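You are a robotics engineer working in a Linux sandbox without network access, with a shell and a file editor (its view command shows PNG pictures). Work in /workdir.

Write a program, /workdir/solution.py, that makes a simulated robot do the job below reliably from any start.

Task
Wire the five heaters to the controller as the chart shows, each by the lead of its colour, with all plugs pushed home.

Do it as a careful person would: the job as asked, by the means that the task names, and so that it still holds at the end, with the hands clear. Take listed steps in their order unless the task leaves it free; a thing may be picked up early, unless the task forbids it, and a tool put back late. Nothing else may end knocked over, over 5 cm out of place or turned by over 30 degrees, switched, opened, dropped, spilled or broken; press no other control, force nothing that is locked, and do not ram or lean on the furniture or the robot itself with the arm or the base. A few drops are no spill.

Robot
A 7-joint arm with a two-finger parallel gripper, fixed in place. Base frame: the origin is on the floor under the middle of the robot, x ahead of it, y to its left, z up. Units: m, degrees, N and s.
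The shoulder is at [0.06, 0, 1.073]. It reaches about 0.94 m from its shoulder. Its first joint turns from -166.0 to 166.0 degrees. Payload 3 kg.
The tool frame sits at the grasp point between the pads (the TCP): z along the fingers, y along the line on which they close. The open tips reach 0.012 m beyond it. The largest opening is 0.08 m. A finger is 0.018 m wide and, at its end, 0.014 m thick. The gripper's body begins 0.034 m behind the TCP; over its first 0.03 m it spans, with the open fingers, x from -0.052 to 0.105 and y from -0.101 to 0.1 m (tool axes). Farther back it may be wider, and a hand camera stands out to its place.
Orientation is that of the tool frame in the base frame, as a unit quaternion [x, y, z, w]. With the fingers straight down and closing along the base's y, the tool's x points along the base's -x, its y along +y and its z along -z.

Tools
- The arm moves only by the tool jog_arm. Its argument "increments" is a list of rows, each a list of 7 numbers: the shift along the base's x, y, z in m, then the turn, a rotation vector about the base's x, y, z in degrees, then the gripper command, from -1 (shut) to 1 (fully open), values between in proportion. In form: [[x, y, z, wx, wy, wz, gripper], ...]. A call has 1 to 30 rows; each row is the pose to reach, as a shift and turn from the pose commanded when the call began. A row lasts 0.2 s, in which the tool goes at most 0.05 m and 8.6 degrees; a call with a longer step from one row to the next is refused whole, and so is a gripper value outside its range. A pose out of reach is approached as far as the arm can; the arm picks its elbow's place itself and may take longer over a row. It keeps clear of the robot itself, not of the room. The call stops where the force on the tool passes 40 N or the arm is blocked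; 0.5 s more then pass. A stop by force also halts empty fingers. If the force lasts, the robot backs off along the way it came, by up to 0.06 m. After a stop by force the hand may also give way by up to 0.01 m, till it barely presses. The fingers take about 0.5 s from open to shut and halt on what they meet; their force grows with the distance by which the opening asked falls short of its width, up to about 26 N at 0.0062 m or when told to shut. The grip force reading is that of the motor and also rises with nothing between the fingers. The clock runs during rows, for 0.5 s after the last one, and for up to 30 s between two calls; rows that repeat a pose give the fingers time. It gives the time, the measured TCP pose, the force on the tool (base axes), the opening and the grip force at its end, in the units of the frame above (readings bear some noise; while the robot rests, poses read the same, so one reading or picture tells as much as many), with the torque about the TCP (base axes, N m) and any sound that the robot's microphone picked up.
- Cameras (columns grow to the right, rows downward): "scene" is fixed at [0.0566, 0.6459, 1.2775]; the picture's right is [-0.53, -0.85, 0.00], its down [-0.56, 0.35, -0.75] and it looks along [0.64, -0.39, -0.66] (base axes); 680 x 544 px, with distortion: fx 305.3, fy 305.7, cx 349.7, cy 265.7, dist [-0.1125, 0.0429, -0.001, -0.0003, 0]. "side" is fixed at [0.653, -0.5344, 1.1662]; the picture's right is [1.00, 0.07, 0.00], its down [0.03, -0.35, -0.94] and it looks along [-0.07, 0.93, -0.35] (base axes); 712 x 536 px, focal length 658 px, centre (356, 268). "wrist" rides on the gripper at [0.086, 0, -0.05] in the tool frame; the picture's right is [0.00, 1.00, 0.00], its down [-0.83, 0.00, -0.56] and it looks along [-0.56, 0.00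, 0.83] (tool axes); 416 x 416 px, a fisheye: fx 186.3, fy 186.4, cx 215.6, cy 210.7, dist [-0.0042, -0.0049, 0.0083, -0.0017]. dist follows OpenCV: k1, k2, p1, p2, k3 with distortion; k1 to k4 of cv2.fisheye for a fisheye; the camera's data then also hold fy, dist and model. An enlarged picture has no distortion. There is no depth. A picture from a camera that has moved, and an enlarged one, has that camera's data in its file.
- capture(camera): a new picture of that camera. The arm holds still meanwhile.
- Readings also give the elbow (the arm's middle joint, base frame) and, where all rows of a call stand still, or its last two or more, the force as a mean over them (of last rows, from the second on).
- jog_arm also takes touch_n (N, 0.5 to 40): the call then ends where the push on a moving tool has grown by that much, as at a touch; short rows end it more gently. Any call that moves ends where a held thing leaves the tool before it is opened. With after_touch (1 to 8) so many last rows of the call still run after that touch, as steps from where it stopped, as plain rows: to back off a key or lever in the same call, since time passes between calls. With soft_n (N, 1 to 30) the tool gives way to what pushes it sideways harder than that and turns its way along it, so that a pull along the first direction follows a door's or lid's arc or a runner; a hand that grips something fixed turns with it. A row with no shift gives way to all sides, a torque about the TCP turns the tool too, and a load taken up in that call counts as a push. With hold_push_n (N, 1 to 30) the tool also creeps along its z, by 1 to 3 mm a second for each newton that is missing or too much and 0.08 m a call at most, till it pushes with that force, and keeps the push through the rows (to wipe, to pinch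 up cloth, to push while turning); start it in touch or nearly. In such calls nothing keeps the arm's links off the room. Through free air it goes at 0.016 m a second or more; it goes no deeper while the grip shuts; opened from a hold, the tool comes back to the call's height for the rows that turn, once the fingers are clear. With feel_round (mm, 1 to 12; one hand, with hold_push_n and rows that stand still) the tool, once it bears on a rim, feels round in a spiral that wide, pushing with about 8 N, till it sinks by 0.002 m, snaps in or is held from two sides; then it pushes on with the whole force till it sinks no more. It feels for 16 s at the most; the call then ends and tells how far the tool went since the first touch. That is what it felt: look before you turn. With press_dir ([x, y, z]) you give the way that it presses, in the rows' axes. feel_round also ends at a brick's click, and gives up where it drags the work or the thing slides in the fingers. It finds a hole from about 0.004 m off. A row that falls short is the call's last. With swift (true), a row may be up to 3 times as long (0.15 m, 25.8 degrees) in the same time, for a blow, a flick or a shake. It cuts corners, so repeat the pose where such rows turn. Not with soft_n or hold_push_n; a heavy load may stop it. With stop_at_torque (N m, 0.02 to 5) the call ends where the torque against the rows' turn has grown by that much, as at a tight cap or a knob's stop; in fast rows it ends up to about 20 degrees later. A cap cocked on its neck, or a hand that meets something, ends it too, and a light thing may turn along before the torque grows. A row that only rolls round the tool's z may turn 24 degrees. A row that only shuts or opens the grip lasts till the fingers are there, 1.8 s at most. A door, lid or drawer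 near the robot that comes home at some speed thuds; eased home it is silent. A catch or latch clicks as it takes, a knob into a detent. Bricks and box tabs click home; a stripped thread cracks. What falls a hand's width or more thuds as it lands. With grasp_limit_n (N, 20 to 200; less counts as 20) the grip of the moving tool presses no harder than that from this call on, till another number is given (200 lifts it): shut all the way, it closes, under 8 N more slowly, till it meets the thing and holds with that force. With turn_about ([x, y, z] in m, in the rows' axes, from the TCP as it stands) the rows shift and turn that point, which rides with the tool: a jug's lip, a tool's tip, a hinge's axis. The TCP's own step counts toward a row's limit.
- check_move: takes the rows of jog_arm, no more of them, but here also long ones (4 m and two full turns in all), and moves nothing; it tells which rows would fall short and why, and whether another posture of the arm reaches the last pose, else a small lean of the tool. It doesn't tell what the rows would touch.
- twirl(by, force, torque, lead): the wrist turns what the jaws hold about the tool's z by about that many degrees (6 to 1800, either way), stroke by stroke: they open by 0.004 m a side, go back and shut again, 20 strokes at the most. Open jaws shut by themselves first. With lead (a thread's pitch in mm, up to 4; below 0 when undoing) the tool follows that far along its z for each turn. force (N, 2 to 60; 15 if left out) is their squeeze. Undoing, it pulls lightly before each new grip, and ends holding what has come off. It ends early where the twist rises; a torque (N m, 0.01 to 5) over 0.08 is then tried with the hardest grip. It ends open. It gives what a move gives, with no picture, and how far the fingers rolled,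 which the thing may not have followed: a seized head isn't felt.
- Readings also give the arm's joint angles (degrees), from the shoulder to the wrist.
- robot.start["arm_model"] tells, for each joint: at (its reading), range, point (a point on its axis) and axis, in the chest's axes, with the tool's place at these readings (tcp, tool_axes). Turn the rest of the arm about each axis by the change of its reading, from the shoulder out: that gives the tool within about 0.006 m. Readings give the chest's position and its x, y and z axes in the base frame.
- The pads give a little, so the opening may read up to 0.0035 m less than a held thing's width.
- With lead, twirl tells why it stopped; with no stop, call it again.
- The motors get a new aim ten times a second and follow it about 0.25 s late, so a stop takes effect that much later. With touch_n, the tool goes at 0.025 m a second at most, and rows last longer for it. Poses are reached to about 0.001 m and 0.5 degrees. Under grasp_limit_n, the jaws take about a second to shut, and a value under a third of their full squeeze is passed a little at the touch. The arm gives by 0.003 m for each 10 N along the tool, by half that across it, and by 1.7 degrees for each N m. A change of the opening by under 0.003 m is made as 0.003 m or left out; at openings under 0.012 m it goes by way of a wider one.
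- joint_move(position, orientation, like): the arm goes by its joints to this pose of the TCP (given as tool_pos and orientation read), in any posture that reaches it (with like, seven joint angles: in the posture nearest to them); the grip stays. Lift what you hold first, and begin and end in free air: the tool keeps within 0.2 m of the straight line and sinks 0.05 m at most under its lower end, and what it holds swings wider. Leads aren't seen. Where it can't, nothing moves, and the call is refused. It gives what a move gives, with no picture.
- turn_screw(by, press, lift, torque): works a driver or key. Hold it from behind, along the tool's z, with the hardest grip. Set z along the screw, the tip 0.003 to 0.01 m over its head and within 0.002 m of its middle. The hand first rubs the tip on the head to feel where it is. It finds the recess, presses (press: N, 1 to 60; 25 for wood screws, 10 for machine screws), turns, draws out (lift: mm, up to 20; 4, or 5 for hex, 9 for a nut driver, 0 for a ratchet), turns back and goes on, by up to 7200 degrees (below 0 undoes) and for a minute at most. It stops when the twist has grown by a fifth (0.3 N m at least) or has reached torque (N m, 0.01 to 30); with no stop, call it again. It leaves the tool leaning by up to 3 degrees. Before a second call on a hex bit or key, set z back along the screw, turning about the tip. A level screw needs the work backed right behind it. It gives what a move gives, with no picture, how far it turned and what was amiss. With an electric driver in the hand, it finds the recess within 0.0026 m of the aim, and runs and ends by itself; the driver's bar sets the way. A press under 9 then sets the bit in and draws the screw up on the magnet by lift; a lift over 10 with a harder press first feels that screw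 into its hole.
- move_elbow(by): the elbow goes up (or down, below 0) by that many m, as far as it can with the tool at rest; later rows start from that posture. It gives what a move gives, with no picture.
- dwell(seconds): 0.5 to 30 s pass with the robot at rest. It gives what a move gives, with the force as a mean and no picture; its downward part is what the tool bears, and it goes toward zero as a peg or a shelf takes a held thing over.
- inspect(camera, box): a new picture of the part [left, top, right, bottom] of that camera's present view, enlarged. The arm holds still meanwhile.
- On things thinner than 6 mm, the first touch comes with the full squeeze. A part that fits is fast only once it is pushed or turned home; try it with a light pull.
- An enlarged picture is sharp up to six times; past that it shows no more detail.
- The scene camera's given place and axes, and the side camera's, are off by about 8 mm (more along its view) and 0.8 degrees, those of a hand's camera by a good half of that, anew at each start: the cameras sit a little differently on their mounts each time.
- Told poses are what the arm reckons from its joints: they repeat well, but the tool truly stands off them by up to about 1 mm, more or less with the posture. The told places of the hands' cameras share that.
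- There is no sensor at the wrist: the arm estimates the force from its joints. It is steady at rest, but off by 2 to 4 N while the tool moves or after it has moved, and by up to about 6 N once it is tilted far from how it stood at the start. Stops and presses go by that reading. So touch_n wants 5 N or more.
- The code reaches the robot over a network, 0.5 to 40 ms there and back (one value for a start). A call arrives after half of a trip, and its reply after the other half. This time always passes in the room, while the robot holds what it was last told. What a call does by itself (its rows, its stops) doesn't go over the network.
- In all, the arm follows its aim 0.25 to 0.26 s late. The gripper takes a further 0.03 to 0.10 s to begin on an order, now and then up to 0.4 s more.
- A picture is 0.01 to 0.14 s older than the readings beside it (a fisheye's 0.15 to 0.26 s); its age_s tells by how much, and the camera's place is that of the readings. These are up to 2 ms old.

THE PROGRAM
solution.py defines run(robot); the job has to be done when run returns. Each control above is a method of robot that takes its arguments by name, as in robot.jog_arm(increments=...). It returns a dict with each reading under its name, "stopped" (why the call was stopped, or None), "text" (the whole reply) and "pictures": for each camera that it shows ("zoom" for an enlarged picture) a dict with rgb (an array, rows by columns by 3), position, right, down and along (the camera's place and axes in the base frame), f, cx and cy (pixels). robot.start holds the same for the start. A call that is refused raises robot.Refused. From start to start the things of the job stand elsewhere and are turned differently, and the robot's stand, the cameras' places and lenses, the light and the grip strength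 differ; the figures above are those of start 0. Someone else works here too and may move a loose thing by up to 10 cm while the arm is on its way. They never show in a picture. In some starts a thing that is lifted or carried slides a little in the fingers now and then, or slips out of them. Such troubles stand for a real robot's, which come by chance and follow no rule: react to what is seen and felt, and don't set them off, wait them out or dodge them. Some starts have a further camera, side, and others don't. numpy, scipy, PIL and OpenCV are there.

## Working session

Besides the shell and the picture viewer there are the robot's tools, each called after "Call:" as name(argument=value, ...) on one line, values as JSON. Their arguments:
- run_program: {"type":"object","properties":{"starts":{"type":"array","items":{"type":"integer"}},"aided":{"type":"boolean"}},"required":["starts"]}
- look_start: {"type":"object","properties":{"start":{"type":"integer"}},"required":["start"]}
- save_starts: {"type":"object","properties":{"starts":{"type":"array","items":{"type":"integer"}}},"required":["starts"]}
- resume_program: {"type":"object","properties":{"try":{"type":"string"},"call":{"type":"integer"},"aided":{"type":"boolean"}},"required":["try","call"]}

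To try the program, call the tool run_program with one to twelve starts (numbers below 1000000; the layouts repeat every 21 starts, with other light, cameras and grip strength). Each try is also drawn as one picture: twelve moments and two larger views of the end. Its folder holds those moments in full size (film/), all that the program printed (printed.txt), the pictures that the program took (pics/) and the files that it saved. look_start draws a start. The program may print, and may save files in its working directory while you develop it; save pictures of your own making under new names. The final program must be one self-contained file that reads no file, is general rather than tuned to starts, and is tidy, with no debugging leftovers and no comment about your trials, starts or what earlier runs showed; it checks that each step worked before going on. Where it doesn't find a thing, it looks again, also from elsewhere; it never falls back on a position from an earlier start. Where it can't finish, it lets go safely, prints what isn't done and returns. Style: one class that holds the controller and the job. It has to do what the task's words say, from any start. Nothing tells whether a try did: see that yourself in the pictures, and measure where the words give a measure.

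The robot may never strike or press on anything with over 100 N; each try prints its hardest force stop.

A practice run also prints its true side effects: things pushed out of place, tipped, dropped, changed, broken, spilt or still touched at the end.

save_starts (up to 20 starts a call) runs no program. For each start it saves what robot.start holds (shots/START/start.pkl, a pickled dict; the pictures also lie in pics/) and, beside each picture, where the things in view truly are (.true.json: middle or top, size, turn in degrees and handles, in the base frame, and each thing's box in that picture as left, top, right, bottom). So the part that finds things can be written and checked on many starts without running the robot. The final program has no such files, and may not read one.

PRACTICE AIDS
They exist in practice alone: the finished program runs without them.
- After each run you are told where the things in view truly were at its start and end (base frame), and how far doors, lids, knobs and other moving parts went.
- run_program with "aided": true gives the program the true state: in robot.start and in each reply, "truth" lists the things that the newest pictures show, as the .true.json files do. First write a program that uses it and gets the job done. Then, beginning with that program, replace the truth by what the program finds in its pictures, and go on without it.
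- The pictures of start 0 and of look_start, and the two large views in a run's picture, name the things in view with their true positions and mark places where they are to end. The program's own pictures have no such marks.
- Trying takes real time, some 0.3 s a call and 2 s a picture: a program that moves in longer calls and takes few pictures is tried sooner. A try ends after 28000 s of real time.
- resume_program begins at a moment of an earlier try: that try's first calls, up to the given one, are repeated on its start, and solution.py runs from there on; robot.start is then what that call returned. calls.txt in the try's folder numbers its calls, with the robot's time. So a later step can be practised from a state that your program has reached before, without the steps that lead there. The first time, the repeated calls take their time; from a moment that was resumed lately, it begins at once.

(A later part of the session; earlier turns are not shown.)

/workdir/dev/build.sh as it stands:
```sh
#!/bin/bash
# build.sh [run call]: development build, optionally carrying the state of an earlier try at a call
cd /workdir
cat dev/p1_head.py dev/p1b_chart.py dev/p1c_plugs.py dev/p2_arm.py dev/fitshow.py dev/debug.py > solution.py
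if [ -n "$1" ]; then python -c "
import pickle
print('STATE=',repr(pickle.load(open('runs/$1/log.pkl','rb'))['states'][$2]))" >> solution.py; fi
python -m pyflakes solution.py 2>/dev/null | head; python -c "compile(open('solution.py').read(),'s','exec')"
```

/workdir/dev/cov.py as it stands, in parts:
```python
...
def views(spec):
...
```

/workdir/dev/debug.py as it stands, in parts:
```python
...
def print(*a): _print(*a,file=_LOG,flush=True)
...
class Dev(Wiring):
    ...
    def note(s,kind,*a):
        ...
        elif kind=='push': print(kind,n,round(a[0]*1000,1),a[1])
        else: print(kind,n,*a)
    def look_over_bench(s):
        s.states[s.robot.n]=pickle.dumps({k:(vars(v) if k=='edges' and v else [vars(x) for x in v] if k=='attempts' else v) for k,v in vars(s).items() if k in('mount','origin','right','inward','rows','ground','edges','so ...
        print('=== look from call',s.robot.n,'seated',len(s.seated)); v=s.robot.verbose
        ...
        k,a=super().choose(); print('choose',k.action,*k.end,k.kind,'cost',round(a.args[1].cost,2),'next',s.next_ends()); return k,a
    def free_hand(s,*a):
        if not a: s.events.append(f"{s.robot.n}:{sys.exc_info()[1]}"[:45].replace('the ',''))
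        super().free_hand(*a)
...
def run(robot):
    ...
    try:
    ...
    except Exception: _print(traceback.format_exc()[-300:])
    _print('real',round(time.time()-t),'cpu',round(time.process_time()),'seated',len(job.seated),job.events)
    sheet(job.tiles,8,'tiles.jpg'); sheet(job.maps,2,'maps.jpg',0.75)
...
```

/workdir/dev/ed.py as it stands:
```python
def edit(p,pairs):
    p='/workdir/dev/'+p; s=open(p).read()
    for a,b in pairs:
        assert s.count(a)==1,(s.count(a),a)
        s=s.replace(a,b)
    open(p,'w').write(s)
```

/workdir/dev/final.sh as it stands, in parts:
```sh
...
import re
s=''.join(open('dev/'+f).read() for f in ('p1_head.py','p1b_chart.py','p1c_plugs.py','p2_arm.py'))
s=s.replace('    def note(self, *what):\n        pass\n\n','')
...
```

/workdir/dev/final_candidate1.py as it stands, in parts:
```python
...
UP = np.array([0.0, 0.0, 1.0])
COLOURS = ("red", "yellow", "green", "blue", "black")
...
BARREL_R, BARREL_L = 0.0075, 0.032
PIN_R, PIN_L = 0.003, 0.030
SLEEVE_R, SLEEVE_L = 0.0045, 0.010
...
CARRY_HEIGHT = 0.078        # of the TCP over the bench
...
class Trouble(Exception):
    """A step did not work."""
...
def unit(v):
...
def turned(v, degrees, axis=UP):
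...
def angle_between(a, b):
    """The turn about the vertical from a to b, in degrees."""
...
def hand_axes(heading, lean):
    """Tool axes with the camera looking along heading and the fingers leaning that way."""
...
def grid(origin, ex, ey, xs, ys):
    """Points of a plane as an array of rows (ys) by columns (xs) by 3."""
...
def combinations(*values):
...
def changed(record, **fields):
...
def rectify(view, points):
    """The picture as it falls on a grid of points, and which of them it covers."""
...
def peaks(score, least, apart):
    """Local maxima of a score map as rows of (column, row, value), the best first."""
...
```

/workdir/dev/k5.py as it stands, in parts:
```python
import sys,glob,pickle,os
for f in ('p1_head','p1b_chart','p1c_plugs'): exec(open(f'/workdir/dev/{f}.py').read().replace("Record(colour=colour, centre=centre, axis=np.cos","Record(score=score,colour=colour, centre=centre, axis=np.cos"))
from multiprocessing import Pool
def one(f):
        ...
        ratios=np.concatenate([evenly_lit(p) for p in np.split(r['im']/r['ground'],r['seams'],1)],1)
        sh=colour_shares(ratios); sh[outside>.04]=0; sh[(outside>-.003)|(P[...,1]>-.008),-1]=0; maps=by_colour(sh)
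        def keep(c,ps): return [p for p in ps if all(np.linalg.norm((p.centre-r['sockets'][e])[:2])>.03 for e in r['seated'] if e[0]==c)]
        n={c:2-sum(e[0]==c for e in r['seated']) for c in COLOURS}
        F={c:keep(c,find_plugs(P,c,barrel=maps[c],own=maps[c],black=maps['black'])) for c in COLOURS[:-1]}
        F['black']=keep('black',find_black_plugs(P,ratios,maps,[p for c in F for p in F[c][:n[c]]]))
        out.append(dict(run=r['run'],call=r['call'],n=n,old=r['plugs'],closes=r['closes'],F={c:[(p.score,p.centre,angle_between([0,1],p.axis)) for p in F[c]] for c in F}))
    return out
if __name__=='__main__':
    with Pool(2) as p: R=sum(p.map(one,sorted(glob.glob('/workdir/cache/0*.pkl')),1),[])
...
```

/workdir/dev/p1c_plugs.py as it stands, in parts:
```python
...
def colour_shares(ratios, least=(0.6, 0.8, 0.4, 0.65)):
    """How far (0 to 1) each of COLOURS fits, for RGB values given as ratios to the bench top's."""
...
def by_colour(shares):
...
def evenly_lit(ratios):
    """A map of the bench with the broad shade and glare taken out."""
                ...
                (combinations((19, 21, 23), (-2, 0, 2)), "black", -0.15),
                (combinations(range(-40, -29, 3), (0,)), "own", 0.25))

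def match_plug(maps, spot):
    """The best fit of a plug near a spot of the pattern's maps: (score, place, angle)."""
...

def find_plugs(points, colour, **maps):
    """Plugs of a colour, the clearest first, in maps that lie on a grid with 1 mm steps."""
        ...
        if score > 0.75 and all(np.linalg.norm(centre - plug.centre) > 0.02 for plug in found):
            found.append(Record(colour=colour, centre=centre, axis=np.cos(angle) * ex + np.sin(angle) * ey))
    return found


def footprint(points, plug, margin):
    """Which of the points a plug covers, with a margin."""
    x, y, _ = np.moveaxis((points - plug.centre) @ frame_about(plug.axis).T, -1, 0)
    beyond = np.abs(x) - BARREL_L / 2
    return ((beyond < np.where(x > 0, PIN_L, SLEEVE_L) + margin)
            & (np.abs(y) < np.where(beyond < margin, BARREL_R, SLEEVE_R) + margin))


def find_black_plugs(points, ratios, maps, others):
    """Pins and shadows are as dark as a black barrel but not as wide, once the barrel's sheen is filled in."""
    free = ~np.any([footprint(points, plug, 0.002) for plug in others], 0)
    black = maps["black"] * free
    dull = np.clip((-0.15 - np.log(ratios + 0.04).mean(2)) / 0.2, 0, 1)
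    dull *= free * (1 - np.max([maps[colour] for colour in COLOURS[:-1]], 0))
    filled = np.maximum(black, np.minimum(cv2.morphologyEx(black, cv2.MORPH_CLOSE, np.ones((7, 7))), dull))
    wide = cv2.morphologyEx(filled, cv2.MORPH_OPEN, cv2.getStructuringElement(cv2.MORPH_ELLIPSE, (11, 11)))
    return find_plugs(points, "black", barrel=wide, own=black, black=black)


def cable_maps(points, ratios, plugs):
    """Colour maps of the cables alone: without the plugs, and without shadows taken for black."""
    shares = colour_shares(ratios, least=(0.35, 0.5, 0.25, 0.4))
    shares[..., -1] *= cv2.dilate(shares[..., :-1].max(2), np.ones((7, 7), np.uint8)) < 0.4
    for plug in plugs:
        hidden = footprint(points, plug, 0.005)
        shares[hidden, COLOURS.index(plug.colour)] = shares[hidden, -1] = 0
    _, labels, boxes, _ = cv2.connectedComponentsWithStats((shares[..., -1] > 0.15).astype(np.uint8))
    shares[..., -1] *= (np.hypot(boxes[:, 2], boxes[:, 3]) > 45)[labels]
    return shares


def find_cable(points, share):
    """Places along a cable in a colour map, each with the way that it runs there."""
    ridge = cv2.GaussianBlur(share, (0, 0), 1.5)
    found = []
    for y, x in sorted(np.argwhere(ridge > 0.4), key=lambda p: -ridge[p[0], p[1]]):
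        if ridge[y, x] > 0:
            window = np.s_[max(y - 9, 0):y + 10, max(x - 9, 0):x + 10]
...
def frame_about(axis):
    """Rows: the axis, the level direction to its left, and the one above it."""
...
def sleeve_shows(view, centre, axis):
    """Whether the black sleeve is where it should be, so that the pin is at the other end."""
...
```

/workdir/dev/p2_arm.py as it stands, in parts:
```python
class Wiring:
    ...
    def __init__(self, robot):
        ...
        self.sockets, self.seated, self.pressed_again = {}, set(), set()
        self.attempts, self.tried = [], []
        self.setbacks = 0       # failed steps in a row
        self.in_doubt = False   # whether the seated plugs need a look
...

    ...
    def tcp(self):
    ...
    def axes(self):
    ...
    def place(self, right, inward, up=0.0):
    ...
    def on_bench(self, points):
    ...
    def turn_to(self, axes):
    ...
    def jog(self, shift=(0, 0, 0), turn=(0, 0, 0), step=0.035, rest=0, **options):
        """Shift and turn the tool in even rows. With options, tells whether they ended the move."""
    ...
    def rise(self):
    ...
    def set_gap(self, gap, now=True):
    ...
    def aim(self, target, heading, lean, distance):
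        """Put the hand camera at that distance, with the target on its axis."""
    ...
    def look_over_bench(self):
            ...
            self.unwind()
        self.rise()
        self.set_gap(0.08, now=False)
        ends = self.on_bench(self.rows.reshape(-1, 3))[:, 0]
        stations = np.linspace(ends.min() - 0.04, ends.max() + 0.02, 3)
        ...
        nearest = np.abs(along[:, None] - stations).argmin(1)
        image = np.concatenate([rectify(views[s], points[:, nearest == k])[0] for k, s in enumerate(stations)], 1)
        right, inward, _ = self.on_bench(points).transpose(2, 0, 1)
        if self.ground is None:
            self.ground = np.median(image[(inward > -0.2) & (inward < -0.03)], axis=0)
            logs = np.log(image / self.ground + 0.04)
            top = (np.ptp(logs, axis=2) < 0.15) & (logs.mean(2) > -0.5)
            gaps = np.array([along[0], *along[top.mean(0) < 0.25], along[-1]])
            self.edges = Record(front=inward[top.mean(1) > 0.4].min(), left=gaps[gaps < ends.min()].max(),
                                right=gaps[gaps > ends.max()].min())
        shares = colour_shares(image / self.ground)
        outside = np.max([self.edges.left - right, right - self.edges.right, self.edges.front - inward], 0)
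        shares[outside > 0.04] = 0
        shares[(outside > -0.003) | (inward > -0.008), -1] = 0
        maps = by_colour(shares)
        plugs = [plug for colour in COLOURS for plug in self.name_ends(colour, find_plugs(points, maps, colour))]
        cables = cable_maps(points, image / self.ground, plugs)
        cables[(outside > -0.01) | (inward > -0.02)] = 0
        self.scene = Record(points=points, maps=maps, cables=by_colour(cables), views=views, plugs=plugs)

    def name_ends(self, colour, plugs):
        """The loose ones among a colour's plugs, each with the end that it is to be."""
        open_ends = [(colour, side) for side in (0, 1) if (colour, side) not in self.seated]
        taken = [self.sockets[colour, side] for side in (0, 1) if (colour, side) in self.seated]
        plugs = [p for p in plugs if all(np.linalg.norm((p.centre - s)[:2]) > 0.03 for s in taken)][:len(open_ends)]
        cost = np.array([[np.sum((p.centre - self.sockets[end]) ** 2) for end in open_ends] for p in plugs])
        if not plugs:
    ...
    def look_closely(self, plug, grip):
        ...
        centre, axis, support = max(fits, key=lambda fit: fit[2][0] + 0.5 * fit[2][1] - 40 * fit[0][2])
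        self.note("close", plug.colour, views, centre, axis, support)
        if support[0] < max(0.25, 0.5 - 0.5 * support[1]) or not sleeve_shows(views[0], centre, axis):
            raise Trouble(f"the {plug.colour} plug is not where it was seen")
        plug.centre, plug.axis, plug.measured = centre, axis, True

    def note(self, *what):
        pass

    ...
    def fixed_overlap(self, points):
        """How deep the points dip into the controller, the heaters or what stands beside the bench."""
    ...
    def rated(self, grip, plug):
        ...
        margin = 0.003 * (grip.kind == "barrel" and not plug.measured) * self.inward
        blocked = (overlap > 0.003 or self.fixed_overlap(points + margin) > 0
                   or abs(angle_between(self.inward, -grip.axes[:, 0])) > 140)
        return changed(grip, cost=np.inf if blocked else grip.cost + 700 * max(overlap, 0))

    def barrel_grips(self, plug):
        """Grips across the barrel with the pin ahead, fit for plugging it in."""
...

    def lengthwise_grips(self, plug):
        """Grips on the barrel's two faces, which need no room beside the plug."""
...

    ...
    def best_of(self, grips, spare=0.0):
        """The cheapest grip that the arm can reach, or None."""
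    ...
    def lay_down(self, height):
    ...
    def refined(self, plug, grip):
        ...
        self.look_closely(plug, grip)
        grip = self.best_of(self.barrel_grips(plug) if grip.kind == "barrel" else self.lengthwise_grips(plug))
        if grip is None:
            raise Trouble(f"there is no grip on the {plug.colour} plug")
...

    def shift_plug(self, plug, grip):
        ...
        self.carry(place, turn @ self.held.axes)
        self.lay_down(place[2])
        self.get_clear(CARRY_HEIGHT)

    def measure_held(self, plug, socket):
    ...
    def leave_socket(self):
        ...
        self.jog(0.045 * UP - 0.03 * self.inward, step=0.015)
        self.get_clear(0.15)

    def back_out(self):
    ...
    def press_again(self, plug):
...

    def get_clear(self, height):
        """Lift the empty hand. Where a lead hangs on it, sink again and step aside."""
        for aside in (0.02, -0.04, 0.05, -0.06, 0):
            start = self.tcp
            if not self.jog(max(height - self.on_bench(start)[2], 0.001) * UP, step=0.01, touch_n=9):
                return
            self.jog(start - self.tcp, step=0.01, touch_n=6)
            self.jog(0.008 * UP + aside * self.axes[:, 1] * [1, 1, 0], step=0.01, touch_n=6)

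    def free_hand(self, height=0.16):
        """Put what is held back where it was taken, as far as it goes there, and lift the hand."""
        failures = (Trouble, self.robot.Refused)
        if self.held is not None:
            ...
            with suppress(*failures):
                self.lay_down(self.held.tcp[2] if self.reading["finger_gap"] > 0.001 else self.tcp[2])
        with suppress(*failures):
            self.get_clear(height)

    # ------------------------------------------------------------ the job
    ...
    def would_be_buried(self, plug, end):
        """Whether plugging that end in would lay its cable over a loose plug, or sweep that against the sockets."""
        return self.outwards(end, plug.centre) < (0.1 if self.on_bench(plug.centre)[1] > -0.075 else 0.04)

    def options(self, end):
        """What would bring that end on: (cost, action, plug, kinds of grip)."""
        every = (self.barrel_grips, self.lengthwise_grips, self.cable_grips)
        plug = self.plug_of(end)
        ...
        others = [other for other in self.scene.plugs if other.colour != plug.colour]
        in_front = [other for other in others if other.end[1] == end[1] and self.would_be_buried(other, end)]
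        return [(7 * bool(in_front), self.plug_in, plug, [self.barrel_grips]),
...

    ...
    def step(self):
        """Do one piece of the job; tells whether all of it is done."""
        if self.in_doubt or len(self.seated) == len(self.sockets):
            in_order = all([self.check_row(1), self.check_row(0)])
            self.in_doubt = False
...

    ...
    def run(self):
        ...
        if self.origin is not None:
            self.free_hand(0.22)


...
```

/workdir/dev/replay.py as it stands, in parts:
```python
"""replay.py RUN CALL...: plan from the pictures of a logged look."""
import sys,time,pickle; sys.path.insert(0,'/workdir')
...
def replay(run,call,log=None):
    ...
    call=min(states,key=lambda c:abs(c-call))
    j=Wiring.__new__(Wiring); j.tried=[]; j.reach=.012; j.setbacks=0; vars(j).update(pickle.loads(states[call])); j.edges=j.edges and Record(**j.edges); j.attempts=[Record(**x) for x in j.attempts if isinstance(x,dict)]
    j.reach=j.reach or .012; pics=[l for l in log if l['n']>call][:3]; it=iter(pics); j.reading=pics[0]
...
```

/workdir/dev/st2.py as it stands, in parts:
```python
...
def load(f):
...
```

View /workdir/m.jpg

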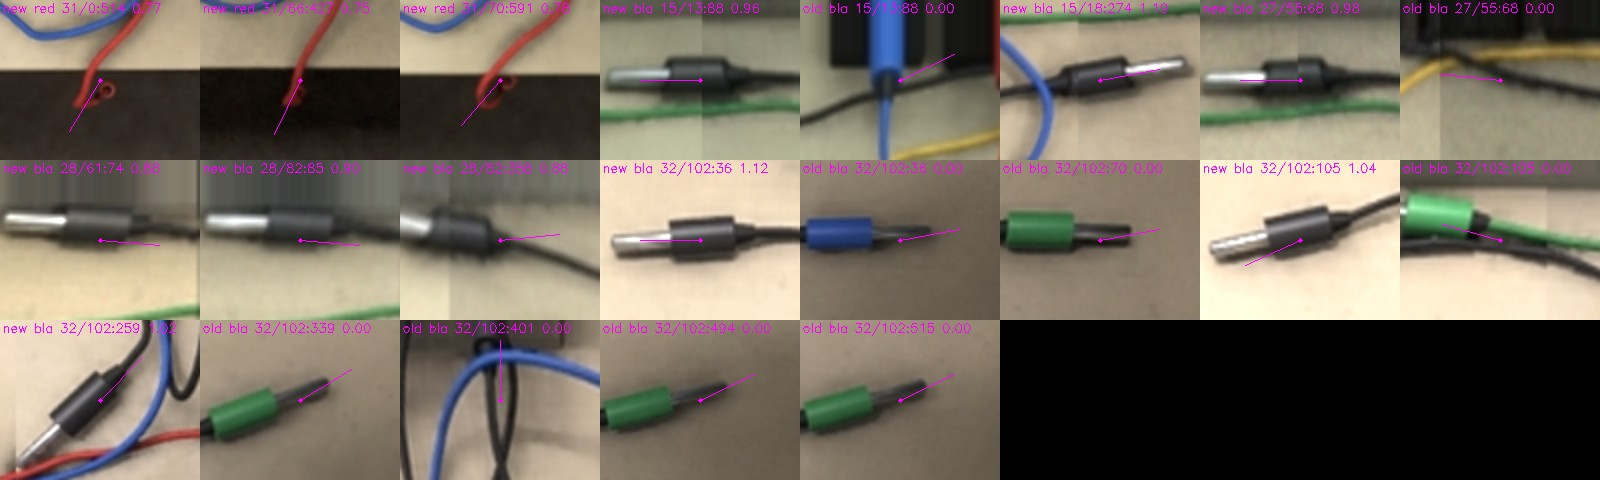

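```bash
cd /workdir/dev; cat > k7.py <<'E'
import sys,glob,pickle,os
for f in ('p1_head','p1b_chart','p1c_plugs'): exec(open(f'/workdir/dev/{f}.py').read())
# patches round black plugs whose place is known from a close look (same look or an earlier one in which it lay there)
R=pickle.load(open('/workdir/cache/k5.res','rb')); S=[]
for f in sorted(glob.glob('/workdir/cache/0*.pkl')):
    L=pickle.load(open(f,'rb')); res={r['call']:r for r in R if L and r['run']==L[0]['run']}
    for i,r in enumerate(L):
        if not res[r['call']]['n']['black']: continue
        ratios=None
        for s,c,a in res[r['call']]['F']['black'][:res[r['call']]['n']['black']]:
            t=None
            for q in L[i:]:
                near=[o for o in q['plugs'] if o[0][0]=='black' and np.linalg.norm(o[1]-c)<.02]+[(0,x[1],x[2]) for x in res[q['call']]['F']['black'] if np.linalg.norm(x[1]-c)<.02]
                if not near: break
                cl=[x for x in q['closes'] if x[0]=='black' and np.linalg.norm((x[1]-c)[:2])<.025 and x[3][0]>.5]
                if cl: t=(cl[0][1],cl[0][2],q is r); break
            if t is None and (r['run'],r['call'])!=('032_start102',259): continue
            if t is None: t=(c+[-.006,.001,0],135,False)
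            H,W=r['im'].shape[:2]; P=grid(r['corner'],*np.eye(3)[:2],np.arange(W)*.001,np.arange(H)*.001)
            if ratios is None: ratios=np.concatenate([evenly_lit(p) for p in np.split(r['im']/r['ground'],r['seams'],1)],1)
            x,y=((c-r['corner'])[:2]*1000).astype(int); w=np.s_[max(y-70,0):y+70,max(x-70,0):x+70]
            S.append(dict(id=f"{r['run'][1:3]}/{r['run'][9:]}:{r['call']}",P=P[w].astype(np.float32),ratios=ratios[w].copy(),t=t,old=[o for o in r['plugs'] if o[0][0]=='black'],others=[Record(centre=o[1],axis=turned([0,1,0],o[2])) for o in r['plugs'] if o[0][0]!='black']))
pickle.dump(S,open('/workdir/cache/k7.res','wb')); print(len(S),sum(s['t'][2] for s in S))
E
python k7.py; cat > k8.py <<'E'
import sys,glob,pickle,os
for f in ('p1_head','p1b_chart','p1c_plugs'): exec(open(f'/workdir/dev/{f}.py').read().replace("Record(colour=colour, centre=centre, axis=np.cos","Record(score=score,colour=colour, centre=centre, axis=np.cos"))
S=pickle.load(open('/workdir/cache/k7.res','rb')); BASE=PLUG_PATTERN
def ev(name,f):
    E=[];bad=[];sc=[]
    for s in S:
        c,a,same=s['t']; ps=sorted(f(s),key=lambda p:np.linalg.norm((p.centre-c)[:2])>.025)
        if not ps or np.linalg.norm((ps[0].centre-c)[:2])>.025: bad.append(s['id']+'?'); continue
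        p=ps[0]; da=(angle_between([0,1],p.axis)-a+180)%360-180; sc.append(getattr(p,'score',0))
        if abs(da)>60: bad.append(s['id'])
        elif same: E.append([*((p.centre-c)@frame_about(turned([0,1,0],a)).T)[:2]*1000,da])
    print(name,'p50',np.percentile(np.abs(E),50,0).round(1),'p95',np.percentile(np.abs(E),95,0).round(1),'max',np.abs(E).max(0).round(1),'score',np.percentile(sc,[0,2,50]).round(2),len(bad),bad[:8])
def var(sheen,metal,cut=-.008,shade=0):
    def f(s):
        global PLUG_PATTERN
        P,ratios=s['P'],s['ratios']; sh=colour_shares(ratios); ok=P[...,1]<cut; free=~np.any([footprint(P,p,.002) for p in s['others']]+[~ok],0)
        black=sh[...,4]*free; logs=np.log(ratios+.04); br=logs.mean(2); blue=np.clip((logs[...,2]-logs[...,0])/.12,0,1); nohue=free*(1-sh[...,:4].max(2))
        dull=np.clip((-.15-br)/.2,0,1)*nohue
        filled=np.maximum(black,np.minimum(np.maximum(cv2.morphologyEx(black,cv2.MORPH_CLOSE,np.ones((7,7))),sheen*blue),dull))
        wide=cv2.morphologyEx(filled,cv2.MORPH_OPEN,cv2.getStructuringElement(cv2.MORPH_ELLIPSE,(11,11)))*(1-shade+shade*blue)
        m=nohue*blue*np.clip((br+.6)/.3,0,1)
        PLUG_PATTERN=BASE+((combinations(range(20,42,4),(-2,0,2)),'metal',metal),)
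        return find_plugs(P,'black',barrel=wide.astype(np.float32),own=black,black=black,metal=m.astype(np.float32))
    return f
if __name__=='__main__':
    ev('old',lambda s:[Record(centre=o[1],axis=turned([0,1,0],o[2])) for o in s['old']])
    for a in [(0,0),(0,.4),(1,0),(1,.4),(1,.4,-.008,.3),(1,.4,-.003,.3)]: ev(str(a),var(*a))
E
time python k8.py
```

```text
750 180
old p50 [1.  1.  1.9] p95 [3.1 3.3 5.3] max [ 5.3  6.4 15. ] score [0. 0. 0.] 7 ['15/18:274', '27/55:68?', '32/102:105?', '32/102:117?', '32/102:141?', '32/102:171?', '32/102:187?']
(0, 0) p50 [1.  1.1 1.7] p95 [2.9 3.4 4.6] max [ 9.   6.2 12.7] score [0.79 1.03 1.37] 2 ['32/102:223', '32/102:259']
(0, 0.4) p50 [1.  0.9 1.8] p95 [2.9 3.1 5.3] max [ 5.1  6.2 12.7] score [0.81 1.23 1.68] 1 ['28/61:74']
(1, 0) p50 [0.9 1.1 1.8] p95 [2.8 3.4 5.3] max [ 9.5  6.1 12.7] score [0.83 1.04 1.38] 2 ['32/102:70', '32/102:223']
(1, 0.4) p50 [1.1 0.8 1.8] p95 [3.  3.1 5.3] max [ 9.5  6.1 12.7] score [0.85 1.25 1.69] 0 []
(1, 0.4, -0.008, 0.3) p50 [0.9 0.9 1.8] p95 [2.7 2.7 4.5] max [ 4.3  7.2 12.7] score [0.79 1.24 1.65] 1 ['28/61:74']
(1, 0.4, -0.003, 0.3) p50 [1.  0.9 1.8] p95 [3.1 2.7 4.6] max [ 9.3  7.2 12.7] score [0.96 1.24 1.65] 0 []
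real	3m5.107s
user	2m17.385s
sys	0m12.245s
```

```bash
cd /workdir/dev; python - <<'E'
s=open('p1c_plugs.py').read()
a=s.index('def find_plugs('); b=s.index('def cable_maps(')
s=s[:a]+'''def footprint(points, plug, margin):
    """Which of the points a plug covers, with a margin."""
    x, y, _ = np.moveaxis((points - plug.centre) @ frame_about(plug.axis).T, -1, 0)
    beyond = np.abs(x) - BARREL_L / 2
    return ((beyond < np.where(x > 0, PIN_L, SLEEVE_L) + margin)
            & (np.abs(y) < np.where(beyond < margin, BARREL_R, SLEEVE_R) + margin))


def pattern_maps(ratios, maps, colour, free):
    """The maps that PLUG_PATTERN names. free: where no plug of another colour lies."""
    logs = np.log(ratios + 0.04)
    bright, grey = logs.mean(2), np.clip((logs[..., 2] - logs[..., 0]) / 0.12, 0, 1)
    plain = free * (1 - np.max([maps[hue] for hue in COLOURS[:-1]], 0))
    own = barrel = maps[colour]
    if colour == "black":   # cables and shadows are as dark as a barrel, but not as wide as it is with its sheen
        own = own * free
        sheen = np.maximum(cv2.morphologyEx(own, cv2.MORPH_CLOSE, np.ones((7, 7))), grey)
        filled = np.maximum(own, np.minimum(sheen, plain * np.clip((-0.15 - bright) / 0.2, 0, 1)))
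        disc = cv2.getStructuringElement(cv2.MORPH_ELLIPSE, (11, 11))
        barrel = cv2.morphologyEx(filled, cv2.MORPH_OPEN, disc) * (0.85 + 0.15 * grey)
    return {"barrel": barrel, "own": own, "black": maps["black"] * free,
            "metal": plain * grey * np.clip((bright + 0.6) / 0.3, 0, 1)}


def find_plugs(points, maps, colour):
    """Plugs of a colour, the clearest first, in pattern maps that lie on a grid with 1 mm steps."""
    ex, ey = unit(points[0, 1] - points[0, 0]), unit(points[1, 0] - points[0, 0])
    spots = peaks(cv2.GaussianBlur(maps["barrel"], (0, 0), 5, borderType=cv2.BORDER_CONSTANT), 0.4, 6)[:12]
    found = []
    for score, (x, y), angle in sorted((match_plug(maps, s[:2]) for s in spots), key=lambda match: -match[0]):
        centre = points[0, 0] + 0.001 * (x * ex + y * ey)
        if score > 0.8 and all(np.linalg.norm(centre - plug.centre) > 0.02 for plug in found):
            found.append(Record(colour=colour, centre=centre, axis=np.cos(angle) * ex + np.sin(angle) * ey))
    return found


'''+s[b:]
s=s.replace('''                (combinations(range(-40, -29, 3), (0,)), "own", 0.25))''','''                (combinations(range(-40, -29, 3), (0,)), "own", 0.25),
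                (combinations(range(20, 42, 4), (-2, 0, 2)), "metal", 0.4))''')
open('p1c_plugs.py','w').write(s)
s=open('k5.py').read()
a=s.index("        F={c:keep"); b=s.index("        out.append")
s=s[:a]+'''        F={}; free=P[...,1]<-.004
        for c in COLOURS:
            F[c]=keep(c,find_plugs(P,pattern_maps(ratios,maps,c,free),c)) if n[c] else []
            for p in F[c][:n[c]]: free=free&~footprint(P,p,.002)
'''+s[b:]
open('k5.py','w').write(s)
E
time OMP_NUM_THREADS=1 OPENBLAS_NUM_THREADS=1 timeout 570 python k5.py && python k6.py; python - <<'E'
import pickle
R=pickle.load(open('/workdir/cache/k5.res','rb'))
for c in R[0]['n']:
    print(c,sorted((round(float(r['F'][c][r['n'][c]-1][0]-r['F'][c][r['n'][c]][0]),2),r['run'][1:3]+'/'+r['run'][9:],r['call']) for r in R if len(r['F'][c])>r['n'][c])[:5])
E
```

```text
926
red found 903 of 940 old 903 [0.87 1.4  1.55 1.69] extra 2 [0.89 1.  ]
yellow found 1099 of 1099 old 1099 [0.83 1.02 1.37 1.59] extra 0 []
green found 1238 of 1239 old 1238 [1.23 1.32 1.47 1.76] extra 30 [0.95 0.96 0.96 0.97 0.98]
blue found 547 of 560 old 547 [1.46 1.5  1.53 1.68] extra 5 [0.8  0.81 0.81 0.81 0.81]
black found 932 of 932 old 931 [1.14 1.19 1.37 1.65] extra 734 [1.4 1.4 1.4 1.4 1.4]
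109
41
red [(0.71, '28/61', 94), (0.81, '28/61', 123)]
yellow []
green [(0.31, '28/61', 221), (0.41, '28/61', 250), (0.42, '26/40', 473), (0.42, '26/40', 488), (0.47, '28/82', 193)]
blue [(0.74, '28/67', 147), (0.75, '28/67', 176), (0.8, '28/67', 118), (0.81, '28/67', 196), (0.93, '26/21', 95)]
black [(0.0, '28/82', 164), (0.0, '28/82', 338), (0.0, '32/102', 117), (0.0, '32/102', 187), (0.0, '32/102', 223)]
real	6m17.224s
user	9m11.687s
sys	0m10.645s
```

```bash
cd /workdir/dev; sed -i 's/free=P\[...,1\]<-.004/free=(P[...,1]<-.008)\&(outside<-.003)/' k5.py; cat >> k6.py <<'E'
for c in R[0]['n']:
    print(c,sorted((round(float(r['F'][c][r['n'][c]-1][0]-r['F'][c][r['n'][c]][0]),2),r['run'][1:3]+'/'+r['run'][9:],r['call']) for r in R if len(r['F'][c])>r['n'][c])[:5])
E
time OMP_NUM_THREADS=1 OPENBLAS_NUM_THREADS=1 timeout 570 python k5.py && python k6.py
```

```text
926
red found 903 of 940 old 903 [0.85 1.4  1.55 1.69] extra 2 [0.89 1.  ]
yellow found 1099 of 1099 old 1099 [0.83 1.01 1.34 1.59] extra 0 []
green found 1238 of 1239 old 1238 [1.05 1.23 1.43 1.76] extra 30 [0.95 0.96 0.96 0.97 0.98]
blue found 547 of 560 old 547 [1.46 1.49 1.53 1.68] extra 1 [0.81]
black found 931 of 932 old 931 [0.88 0.99 1.22 1.65] extra 26 [0.99 0.99 1.   1.   1.06]
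45
19
red [(0.71, '28/61', 94), (0.81, '28/61', 123)]
yellow []
green [(0.18, '28/61', 221), (0.23, '28/61', 250), (0.28, '27/55', 470), (0.32, '26/40', 488), (0.33, '26/40', 473)]
blue [(0.93, '26/21', 95)]
black [(0.09, '32/102', 515), (0.15, '32/102', 187), (0.16, '26/40', 98), (0.28, '32/102', 141), (0.29, '32/102', 117)]
real	3m25.178s
user	6m26.767s
sys	0m7.322s
```

View /workdir/m.jpg

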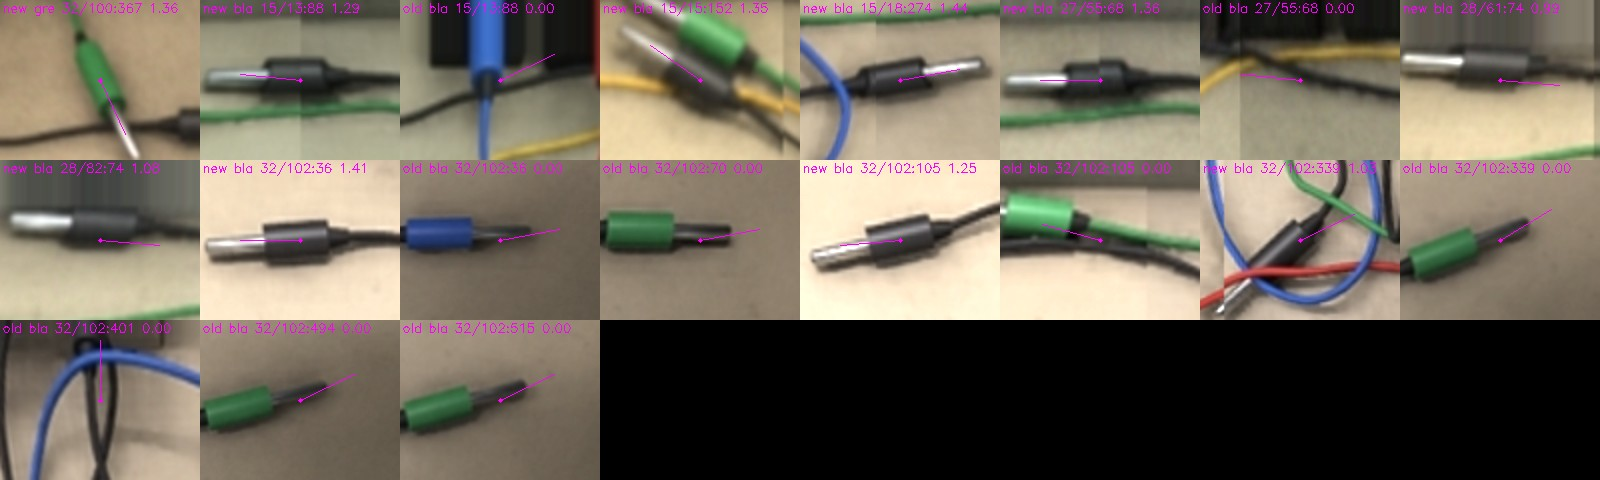

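```bash
cd /workdir/dev; sed -i -e 's/free=(P\[...,1\]<-.008)/free=(P[...,1]<-.003)/' -e 's/(P\[...,1\]>-.008),-1/(P[...,1]>-.003),-1/' k5.py; time OMP_NUM_THREADS=1 OPENBLAS_NUM_THREADS=1 timeout 570 python k5.py && python k6.py
```

```text
926
red found 903 of 940 old 903 [0.87 1.4  1.55 1.69] extra 2 [0.89 1.  ]
yellow found 1099 of 1099 old 1099 [0.96 1.07 1.38 1.59] extra 0 []
green found 1238 of 1239 old 1238 [1.24 1.31 1.48 1.76] extra 29 [0.95 0.96 0.96 0.97 0.98]
blue found 547 of 560 old 547 [1.46 1.49 1.53 1.68] extra 1 [0.81]
black found 932 of 932 old 931 [0.83 0.98 1.22 1.65] extra 33 [0.99 0.99 1.   1.   1.06]
47
18
red [(0.71, '28/61', 94), (0.81, '28/61', 123)]
yellow []
green [(0.33, '28/61', 221), (0.43, '26/40', 473), (0.43, '26/40', 488), (0.43, '28/61', 250), (0.43, '28/82', 193)]
blue [(0.93, '26/21', 95)]
black [(0.08, '28/61', 42), (0.09, '32/102', 515), (0.11, '26/40', 98), (0.15, '32/102', 187), (0.17, '28/82', 144)]
real	3m13.812s
user	6m10.392s
sys	0m6.587s
```

View /workdir/m.jpg

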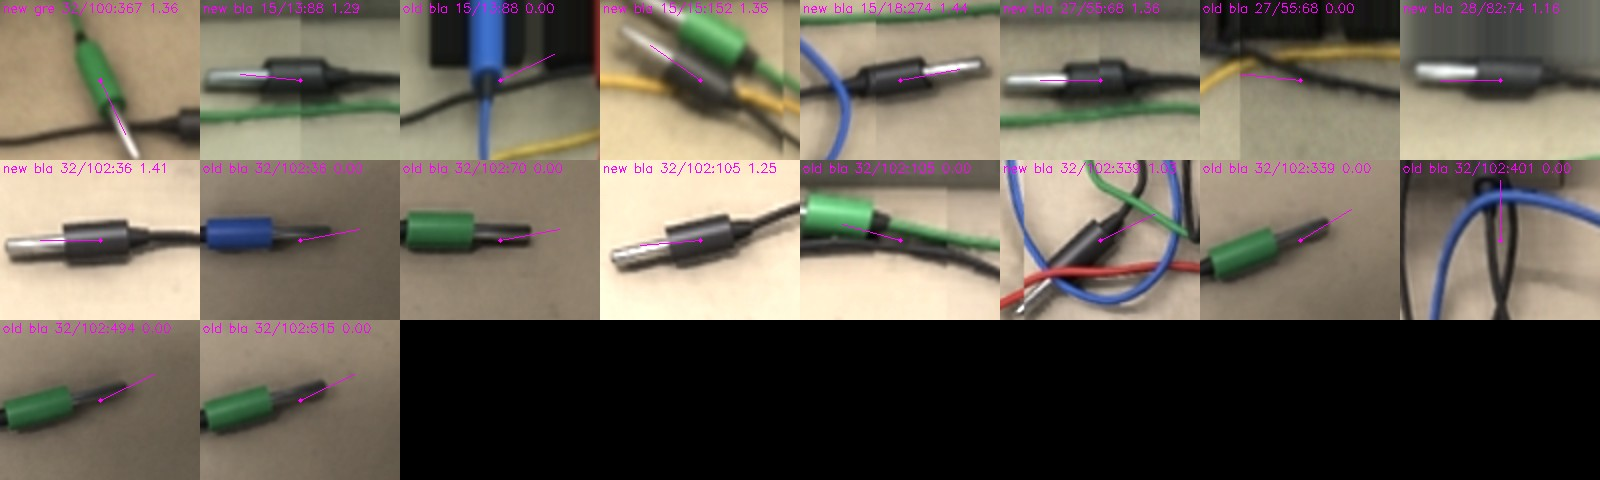

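```bash
cd /workdir/dev; grep -E "^plugs" ../runs/032_start98/log.txt | grep -oE "green1 [^|]*" | head -13 | tr '\n' '|'; python - <<'E'
from ed import edit
edit('p2_arm.py',[
('''        self.attempts, self.tried = [], []
''','''        self.attempts, self.tried, self.mirages = [], [], []
'''),
('''        image = np.concatenate([rectify(views[s], points[:, nearest == k])[0] for k, s in enumerate(stations)], 1)
        right, inward, _ = self.on_bench(points).transpose(2, 0, 1)
        if self.ground is None:
            self.ground = np.median(image[(inward > -0.2) & (inward < -0.03)], axis=0)
            logs = np.log(image / self.ground + 0.04)
            top = (np.ptp(logs, axis=2) < 0.15) & (logs.mean(2) > -0.5)
            gaps = np.array([along[0], *along[top.mean(0) < 0.25], along[-1]])
            self.edges = Record(front=inward[top.mean(1) > 0.4].min(), left=gaps[gaps < ends.min()].max(),
                                right=gaps[gaps > ends.max()].min())
        shares = colour_shares(image / self.ground)
        outside = np.max([self.edges.left - right, right - self.edges.right, self.edges.front - inward], 0)
        shares[outside > 0.04] = 0
        shares[(outside > -0.003) | (inward > -0.008), -1] = 0
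        maps = by_colour(shares)
        plugs = [plug for colour in COLOURS for plug in self.name_ends(colour, find_plugs(points, maps, colour))]
        cables = cable_maps(points, image / self.ground, plugs)
        cables[(outside > -0.01) | (inward > -0.02)] = 0
        self.scene = Record(points=points, maps=maps, cables=by_colour(cables), views=views, plugs=plugs)

    def name_ends(self, colour, plugs):
        """The loose ones among a colour's plugs, each with the end that it is to be."""
        open_ends = [(colour, side) for side in (0, 1) if (colour, side) not in self.seated]
        taken = [self.sockets[colour, side] for side in (0, 1) if (colour, side) in self.seated]
        plugs = [p for p in plugs if all(np.linalg.norm((p.centre - s)[:2]) > 0.03 for s in taken)][:len(open_ends)]
''','''        strips = [rectify(views[station], points[:, nearest == k])[0] for k, station in enumerate(stations)]
        if self.ground is None:
            self.measure_bench(points, np.concatenate(strips, 1))
        self.scene = self.read_map(points, np.concatenate([evenly_lit(strip / self.ground) for strip in strips], 1))
        self.scene.views = views

    def measure_bench(self, points, image):
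        """The colour and the edges of the bench top, from a map of it."""
        right, inward, _ = self.on_bench(points).transpose(2, 0, 1)
        self.ground = np.median(image[(inward > -0.2) & (inward < -0.03)], axis=0)
        logs = np.log(image / self.ground + 0.04)
        top = (np.ptp(logs, axis=2) < 0.15) & (logs.mean(2) > -0.5)
        gaps = np.array([right[0, 0], *right[0, top.mean(0) < 0.25], right[0, -1]])
        ends = self.on_bench(self.rows.reshape(-1, 3))[:, 0]
        self.edges = Record(front=inward[top.mean(1) > 0.4].min(), left=gaps[gaps < ends.min()].max(),
                            right=gaps[gaps > ends.max()].min())

    def read_map(self, points, ratios):
        """The colours, the cables and the loose plugs in a map of the bench."""
        right, inward, _ = self.on_bench(points).transpose(2, 0, 1)
        outside = np.max([self.edges.left - right, right - self.edges.right, self.edges.front - inward], 0)
        free = (outside < -0.003) & (inward < -0.003)
        shares = colour_shares(ratios)
        shares[outside > 0.04] = shares[~free, -1] = 0
        maps, plugs = by_colour(shares), []
        for colour in COLOURS:
            for plug in self.name_ends(colour, find_plugs(points, pattern_maps(ratios, maps, colour, free), colour)):
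                plugs.append(plug)
                free &= ~footprint(points, plug, 0.002)
        cables = cable_maps(points, ratios, plugs)
        cables[(outside > -0.01) | (inward > -0.02)] = 0
        return Record(points=points, maps=maps, cables=by_colour(cables), plugs=plugs)

    def is_mirage(self, plug):
        """Whether close looks have twice found no such plug there."""
        return sum(m.colour == plug.colour and np.linalg.norm(m.centre - plug.centre) < 0.015 for m in self.mirages) > 1

    def name_ends(self, colour, plugs):
        """The loose ones among a colour's plugs, each with the end that it is to be."""
        open_ends = [(colour, side) for side in (0, 1) if (colour, side) not in self.seated]
        taken = [self.sockets[colour, side] for side in (0, 1) if (colour, side) in self.seated]
        plugs = [plug for plug in plugs if not self.is_mirage(plug)
                 and all(np.linalg.norm((plug.centre - socket)[:2]) > 0.03 for socket in taken)][:len(open_ends)]
'''),
('''        self.rise()
        self.set_gap(0.08, now=False)
        ends = self.on_bench''','''        self.set_gap(0.08, now=False)
        ends = self.on_bench'''),
('''        self.note("close", plug.colour, views, centre, axis, support)
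        if support[0] < max(0.25, 0.5 - 0.5 * support[1]) or not sleeve_shows(views[0], centre, axis):
            raise Trouble(f"the {plug.colour} plug is not where it was seen")
        plug.centre, plug.axis, plug.measured = centre, axis, True
''','''        self.note("close", plug.colour, views, centre, axis, support)
        ways = [way for way in (axis, -axis) if sleeve_shows(views[0], centre, way)]
        if support[0] < max(0.25, 0.5 - 0.5 * support[1]) or not ways:
            self.mirages.append(plug)
            raise Trouble(f"the {plug.colour} plug is not where it was seen")
        plug.centre, plug.axis, plug.measured = centre, ways[0], True
'''),
('''        blocked = (overlap > 0.003 or self.fixed_overlap(points + margin) > 0
                   or abs(angle_between(self.inward, -grip.axes[:, 0])) > 140)
''','''        heading = angle_between(self.inward, -grip.axes[:, 0])
        roll = angle_between(self.inward, grip.tcp) - heading      # about what the last joint would read
        blocked = (overlap > 0.003 or self.fixed_overlap(points + margin) > 0
                   or abs(heading) > (158 if abs(roll) < 145 else 140))
'''),
('''    def lengthwise_grips(self, plug):''','''    def reversed_grips(self, plug):
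        """Grips across the barrel with the cable ahead, for moving a plug that points away from the sockets."""
        return [changed(grip, kind="reversed", cost=grip.cost + 1.5)
                for grip in self.barrel_grips(changed(plug, axis=-plug.axis))]

    def lengthwise_grips(self, plug):'''),
('''        grip = self.best_of(self.barrel_grips(plug) if grip.kind == "barrel" else self.lengthwise_grips(plug))
''','''        kinds = {"barrel": self.barrel_grips, "reversed": self.reversed_grips, "lengthwise": self.lengthwise_grips}
        grip = self.best_of(kinds[grip.kind](plug))
'''),
('''        self.lay_down(place[2])
        self.get_clear(CARRY_HEIGHT)
''','''        self.lay_down(place[2])
        self.mirages = [mirage for mirage in self.mirages if mirage.colour != plug.colour]
'''),
('''        self.get_clear(0.15)
''','''        self.get_clear()
'''),
('''    def get_clear(self, height):
        """Lift the empty hand. Where a lead hangs on it, sink again and step aside."""
        for aside in (0.02, -0.04, 0.05, -0.06, 0):
            start = self.tcp
            if not self.jog(max(height - self.on_bench(start)[2], 0.001) * UP, step=0.01, touch_n=9):
                return
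            self.jog(start - self.tcp, step=0.01, touch_n=6)
            self.jog(0.008 * UP + aside * self.axes[:, 1] * [1, 1, 0], step=0.01, touch_n=6)

    def free_hand(self, height=0.16):
        """Put what is held back where it was taken, as far as it goes there, and lift the hand."""
''','''    def shed_lead(self, roll):
        """Slacken a lead that hangs on the ledge of a pad, and bring the last joint to that reading.
        The lead slides off once its finger's back is turned to the pull."""
        right, _, up = self.on_bench(self.tcp)
        slack = self.place(0.7 * right + 0.3 * self.on_bench(self.rows.mean((0, 1)))[0], -0.11,
                           max(up - 0.06, CARRY_HEIGHT))
        self.jog(slack - self.tcp, self.turn_to(hand_axes(-self.axes[:, 0], 0)), step=0.01, touch_n=14)
        self.set_gap(0.08)
        for part in (0.5, 1):
            self.jog(turn=part * (self.reading["joint angles"][6] - roll) * UP, touch_n=14)

    def get_clear(self):
        """Take the empty hand so far from the sockets that a lead which hangs on it is felt, and shed that."""
        clear = self.place(self.on_bench(self.tcp)[0], -0.2, 0.27)
        rolls = sorted((-135, -45, 45, 135), key=lambda roll: abs(abs(roll - self.reading["joint angles"][6]) - 110))
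        for roll in rolls:
            legs = (self.tcp + max(CARRY_HEIGHT - self.on_bench(self.tcp)[2], 0) * UP, clear)
            caught = any(self.jog(leg - self.tcp, step=0.01, touch_n=9) for leg in legs
                         if np.linalg.norm(leg - self.tcp) > 0.005)
            if not caught and np.linalg.norm(self.reading["contact_force"]) < 12:
                return
            self.note("shed", roll, self.on_bench(self.tcp), self.reading["contact_force"])
            self.shed_lead(roll)
        raise Trouble("a lead hangs on the hand")

    def free_hand(self):
        """Put what is held back where it was taken, as far as it goes there."""
'''),
('''                self.lay_down(self.held.tcp[2] if self.reading["finger_gap"] > 0.001 else self.tcp[2])
        with suppress(*failures):
            self.get_clear(height)
''','''                self.lay_down(self.held.tcp[2] if self.reading["finger_gap"] > 0.001 else self.tcp[2])
'''),
('''        """Whether plugging that end in would lay its cable over a loose plug, or sweep that against the sockets."""
        return self.outwards(end, plug.centre) < (0.1 if self.on_bench(plug.centre)[1] > -0.075 else 0.04)
''','''        """Whether plugging that end in would lay its cable over a loose plug, sweep that against the sockets,
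        or cross the way by which it has to be dragged out."""
        outwards = self.outwards(end, plug.centre)
        if plug.end[1] != end[1] and outwards < self.outwards(end, self.rows.mean((0, 1))):
            return False
        near_sockets = self.on_bench(plug.centre)[1] > -0.075
        return outwards < (0.1 if near_sockets else 0.04) or (
            near_sockets and self.best_of(self.barrel_grips(plug) + self.lengthwise_grips(plug), 0.015) is None)
'''),
('''        every = (self.barrel_grips, self.lengthwise_grips, self.cable_grips)''','''        every = (self.barrel_grips, self.reversed_grips, self.lengthwise_grips, self.cable_grips)'''),
('''        in_front = [other for other in others if other.end[1] == end[1] and self.would_be_buried(other, end)]''','''        in_front = [other for other in others if self.would_be_buried(other, end)]'''),
('''        """Do one piece of the job; tells whether all of it is done."""
''','''        """Do one piece of the job; tells whether all of it is done."""
        self.get_clear()
'''),
('''            self.free_hand(0.22)
''','''            with suppress(Trouble, self.robot.Refused):
                self.free_hand()
                self.get_clear()
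'''),
('''                self.rise()
                self.set_gap(0.08, now=False)
                self.aim(self.rows[side, 2] - 0.02''','''                self.set_gap(0.08, now=False)
                self.aim(self.rows[side, 2] - 0.02'''),
])
edit('debug.py',[("if not a: s.events.append(","if sys.exc_info()[1]: s.events.append("),
("        else: print(kind,n,*a)","        else:\n            print(kind,n,*a)\n            if kind=='shed': s.events.append(f'{n}:SHED')"),
("    def free_hand(s,*a):","    def press_again(s,p): s.events.append(f'{s.robot.n}:press-{p.colour}{p.end[1]}'); super().press_again(p)\n    def free_hand(s,*a):"),
("'seated',len(job.seated),job.events)","'seated',len(job.seated),' '.join(job.events)[:600])")])
edit('replay.py',[("j.tried=[];","j.tried=[]; j.mirages=[];")])
E
./build.sh; python replay.py 032_start98 36 70 | cut -c1-330; python replay.py 032_start102 36 | cut -c1-330;  python replay.py 032_start98 614 | cut -c1-330
```

```text
green1 [527, -57, 7] -85 |green1 [528, -57, 7] -85 |green1 [528, -57, 7] -85 |green1 [527, -57, 7] -85 |green1 [528, -57, 7] -85 |green1 [528, -57, 7] -85 |green1 [514, -57, 7] -85 |green1 [509, -58, 7] -85 |green1 [510, -58, 7] -85 |green1 [509, -59, 7] -85|green1 [508, -58, 7] -85|green1 [509, -58, 7] -85|green1 [508, -59, 7] -85|36 red1 [364, -191, 7] -90 | red0 [-204, -190, 7] 90 | yellow0 [-196, -58, 7] 90 | yellow1 [367, -14, 7] -80 | green1 [527, -57, 7] -90 | green0 [-38, -45, 7] 80 | blue1 [479, -214, 7] -90 | blue0 [-89, -241, 7] 90 | black1 [528, -106, 7] -85 | black0 [-38, -128, 7] 90
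    ('blue', 1) 0 plug_in ('blue', 1) [0.12]
    ('blue', 1) 1.5 shift_plug ('blue', 1) [0.12, 1.62, np.float64(1.14), np.float64(4.23)]
    ('black', 0) 0 plug_in ('black', 0) [0.12]
    ('black', 0) 1.5 shift_plug ('black', 0) [0.12, 1.62, np.float64(0.6), np.float64(3.65)]
  -> plug_in ('blue', 1) barrel [ 476. -214.   15.] 0.12  3.6 s
70 red1 [364, -192, 7] -90 | red0 [-205, -189, 7] 90 | yellow0 [-196, -58, 7] 90 | yellow1 [369, -15, 7] -80 | green1 [528, -58, 7] -90 | green0 [-38, -45, 7] 80 | blue0 [-146, -240, 7] 90 | black1 [528, -107, 7] -85 | black0 [-38, -128, 7] 90
    ('black', 0) 0 plug_in ('black', 0) [0.12]
    ('black', 0) 1.5 shift_plug ('black', 0) [0.12, 1.62, np.float64(0.6), np.float64(3.57)]
    ('red', 1) 7 plug_in ('red', 1) [0.12]
    ('red', 1) 8.5 shift_plug ('red', 1) [0.12, 1.62, np.float64(1.03), np.float64(3.54)]
    ('red', 1) 0.5 shift_plug ('yellow', 1) [inf, inf, np.float64(1.66), np.float64(11.23)]
  -> plug_in ('black', 0) barrel [ -35. -128.   17.] 0.12  4.0 s
36 red1 [345, -188, 7] -90 | red0 [-205, -236, 7] 95 | yellow0 [-202, -137, 7] 95 | yellow1 [345, -20, 7] -65 | green0 [-43, -19, 7] 80 | green1 [512, -91, 7] -85 | blue0 [-85, -204, 7] 100 | blue1 [474, -199, 7] -90 | black0 [-152, -55, 7] 90 | black1 [407, -140, 7] -100
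    ('blue', 1) 0 plug_in ('blue', 1) [0.12]
    ('blue', 1) 1.5 shift_plug ('blue', 1) [0.12, 1.62, np.float64(1.6), np.float64(4.31)]
    ('black', 0) 0 plug_in ('black', 0) [inf]
    ('black', 0) 1.5 shift_plug ('black', 0) [inf, 2.62, np.float64(0.6), np.float64(8.17)]
  -> plug_in ('blue', 1) barrel [ 471. -199.   15.] 0.12  2.8 s
614 green1 [470, -193, 7] -140 | black1 [406, -63, 7] -160
    ('black', 1) 0 plug_in ('black', 1) [inf]
    ('black', 1) 1.5 shift_plug ('black', 1) [inf, 1.62, inf, 99]
  -> shift_plug ('black', 1) reversed [407. -66.  17.] 1.62 black1 [366, -135, 7] -100 1.9 s
```

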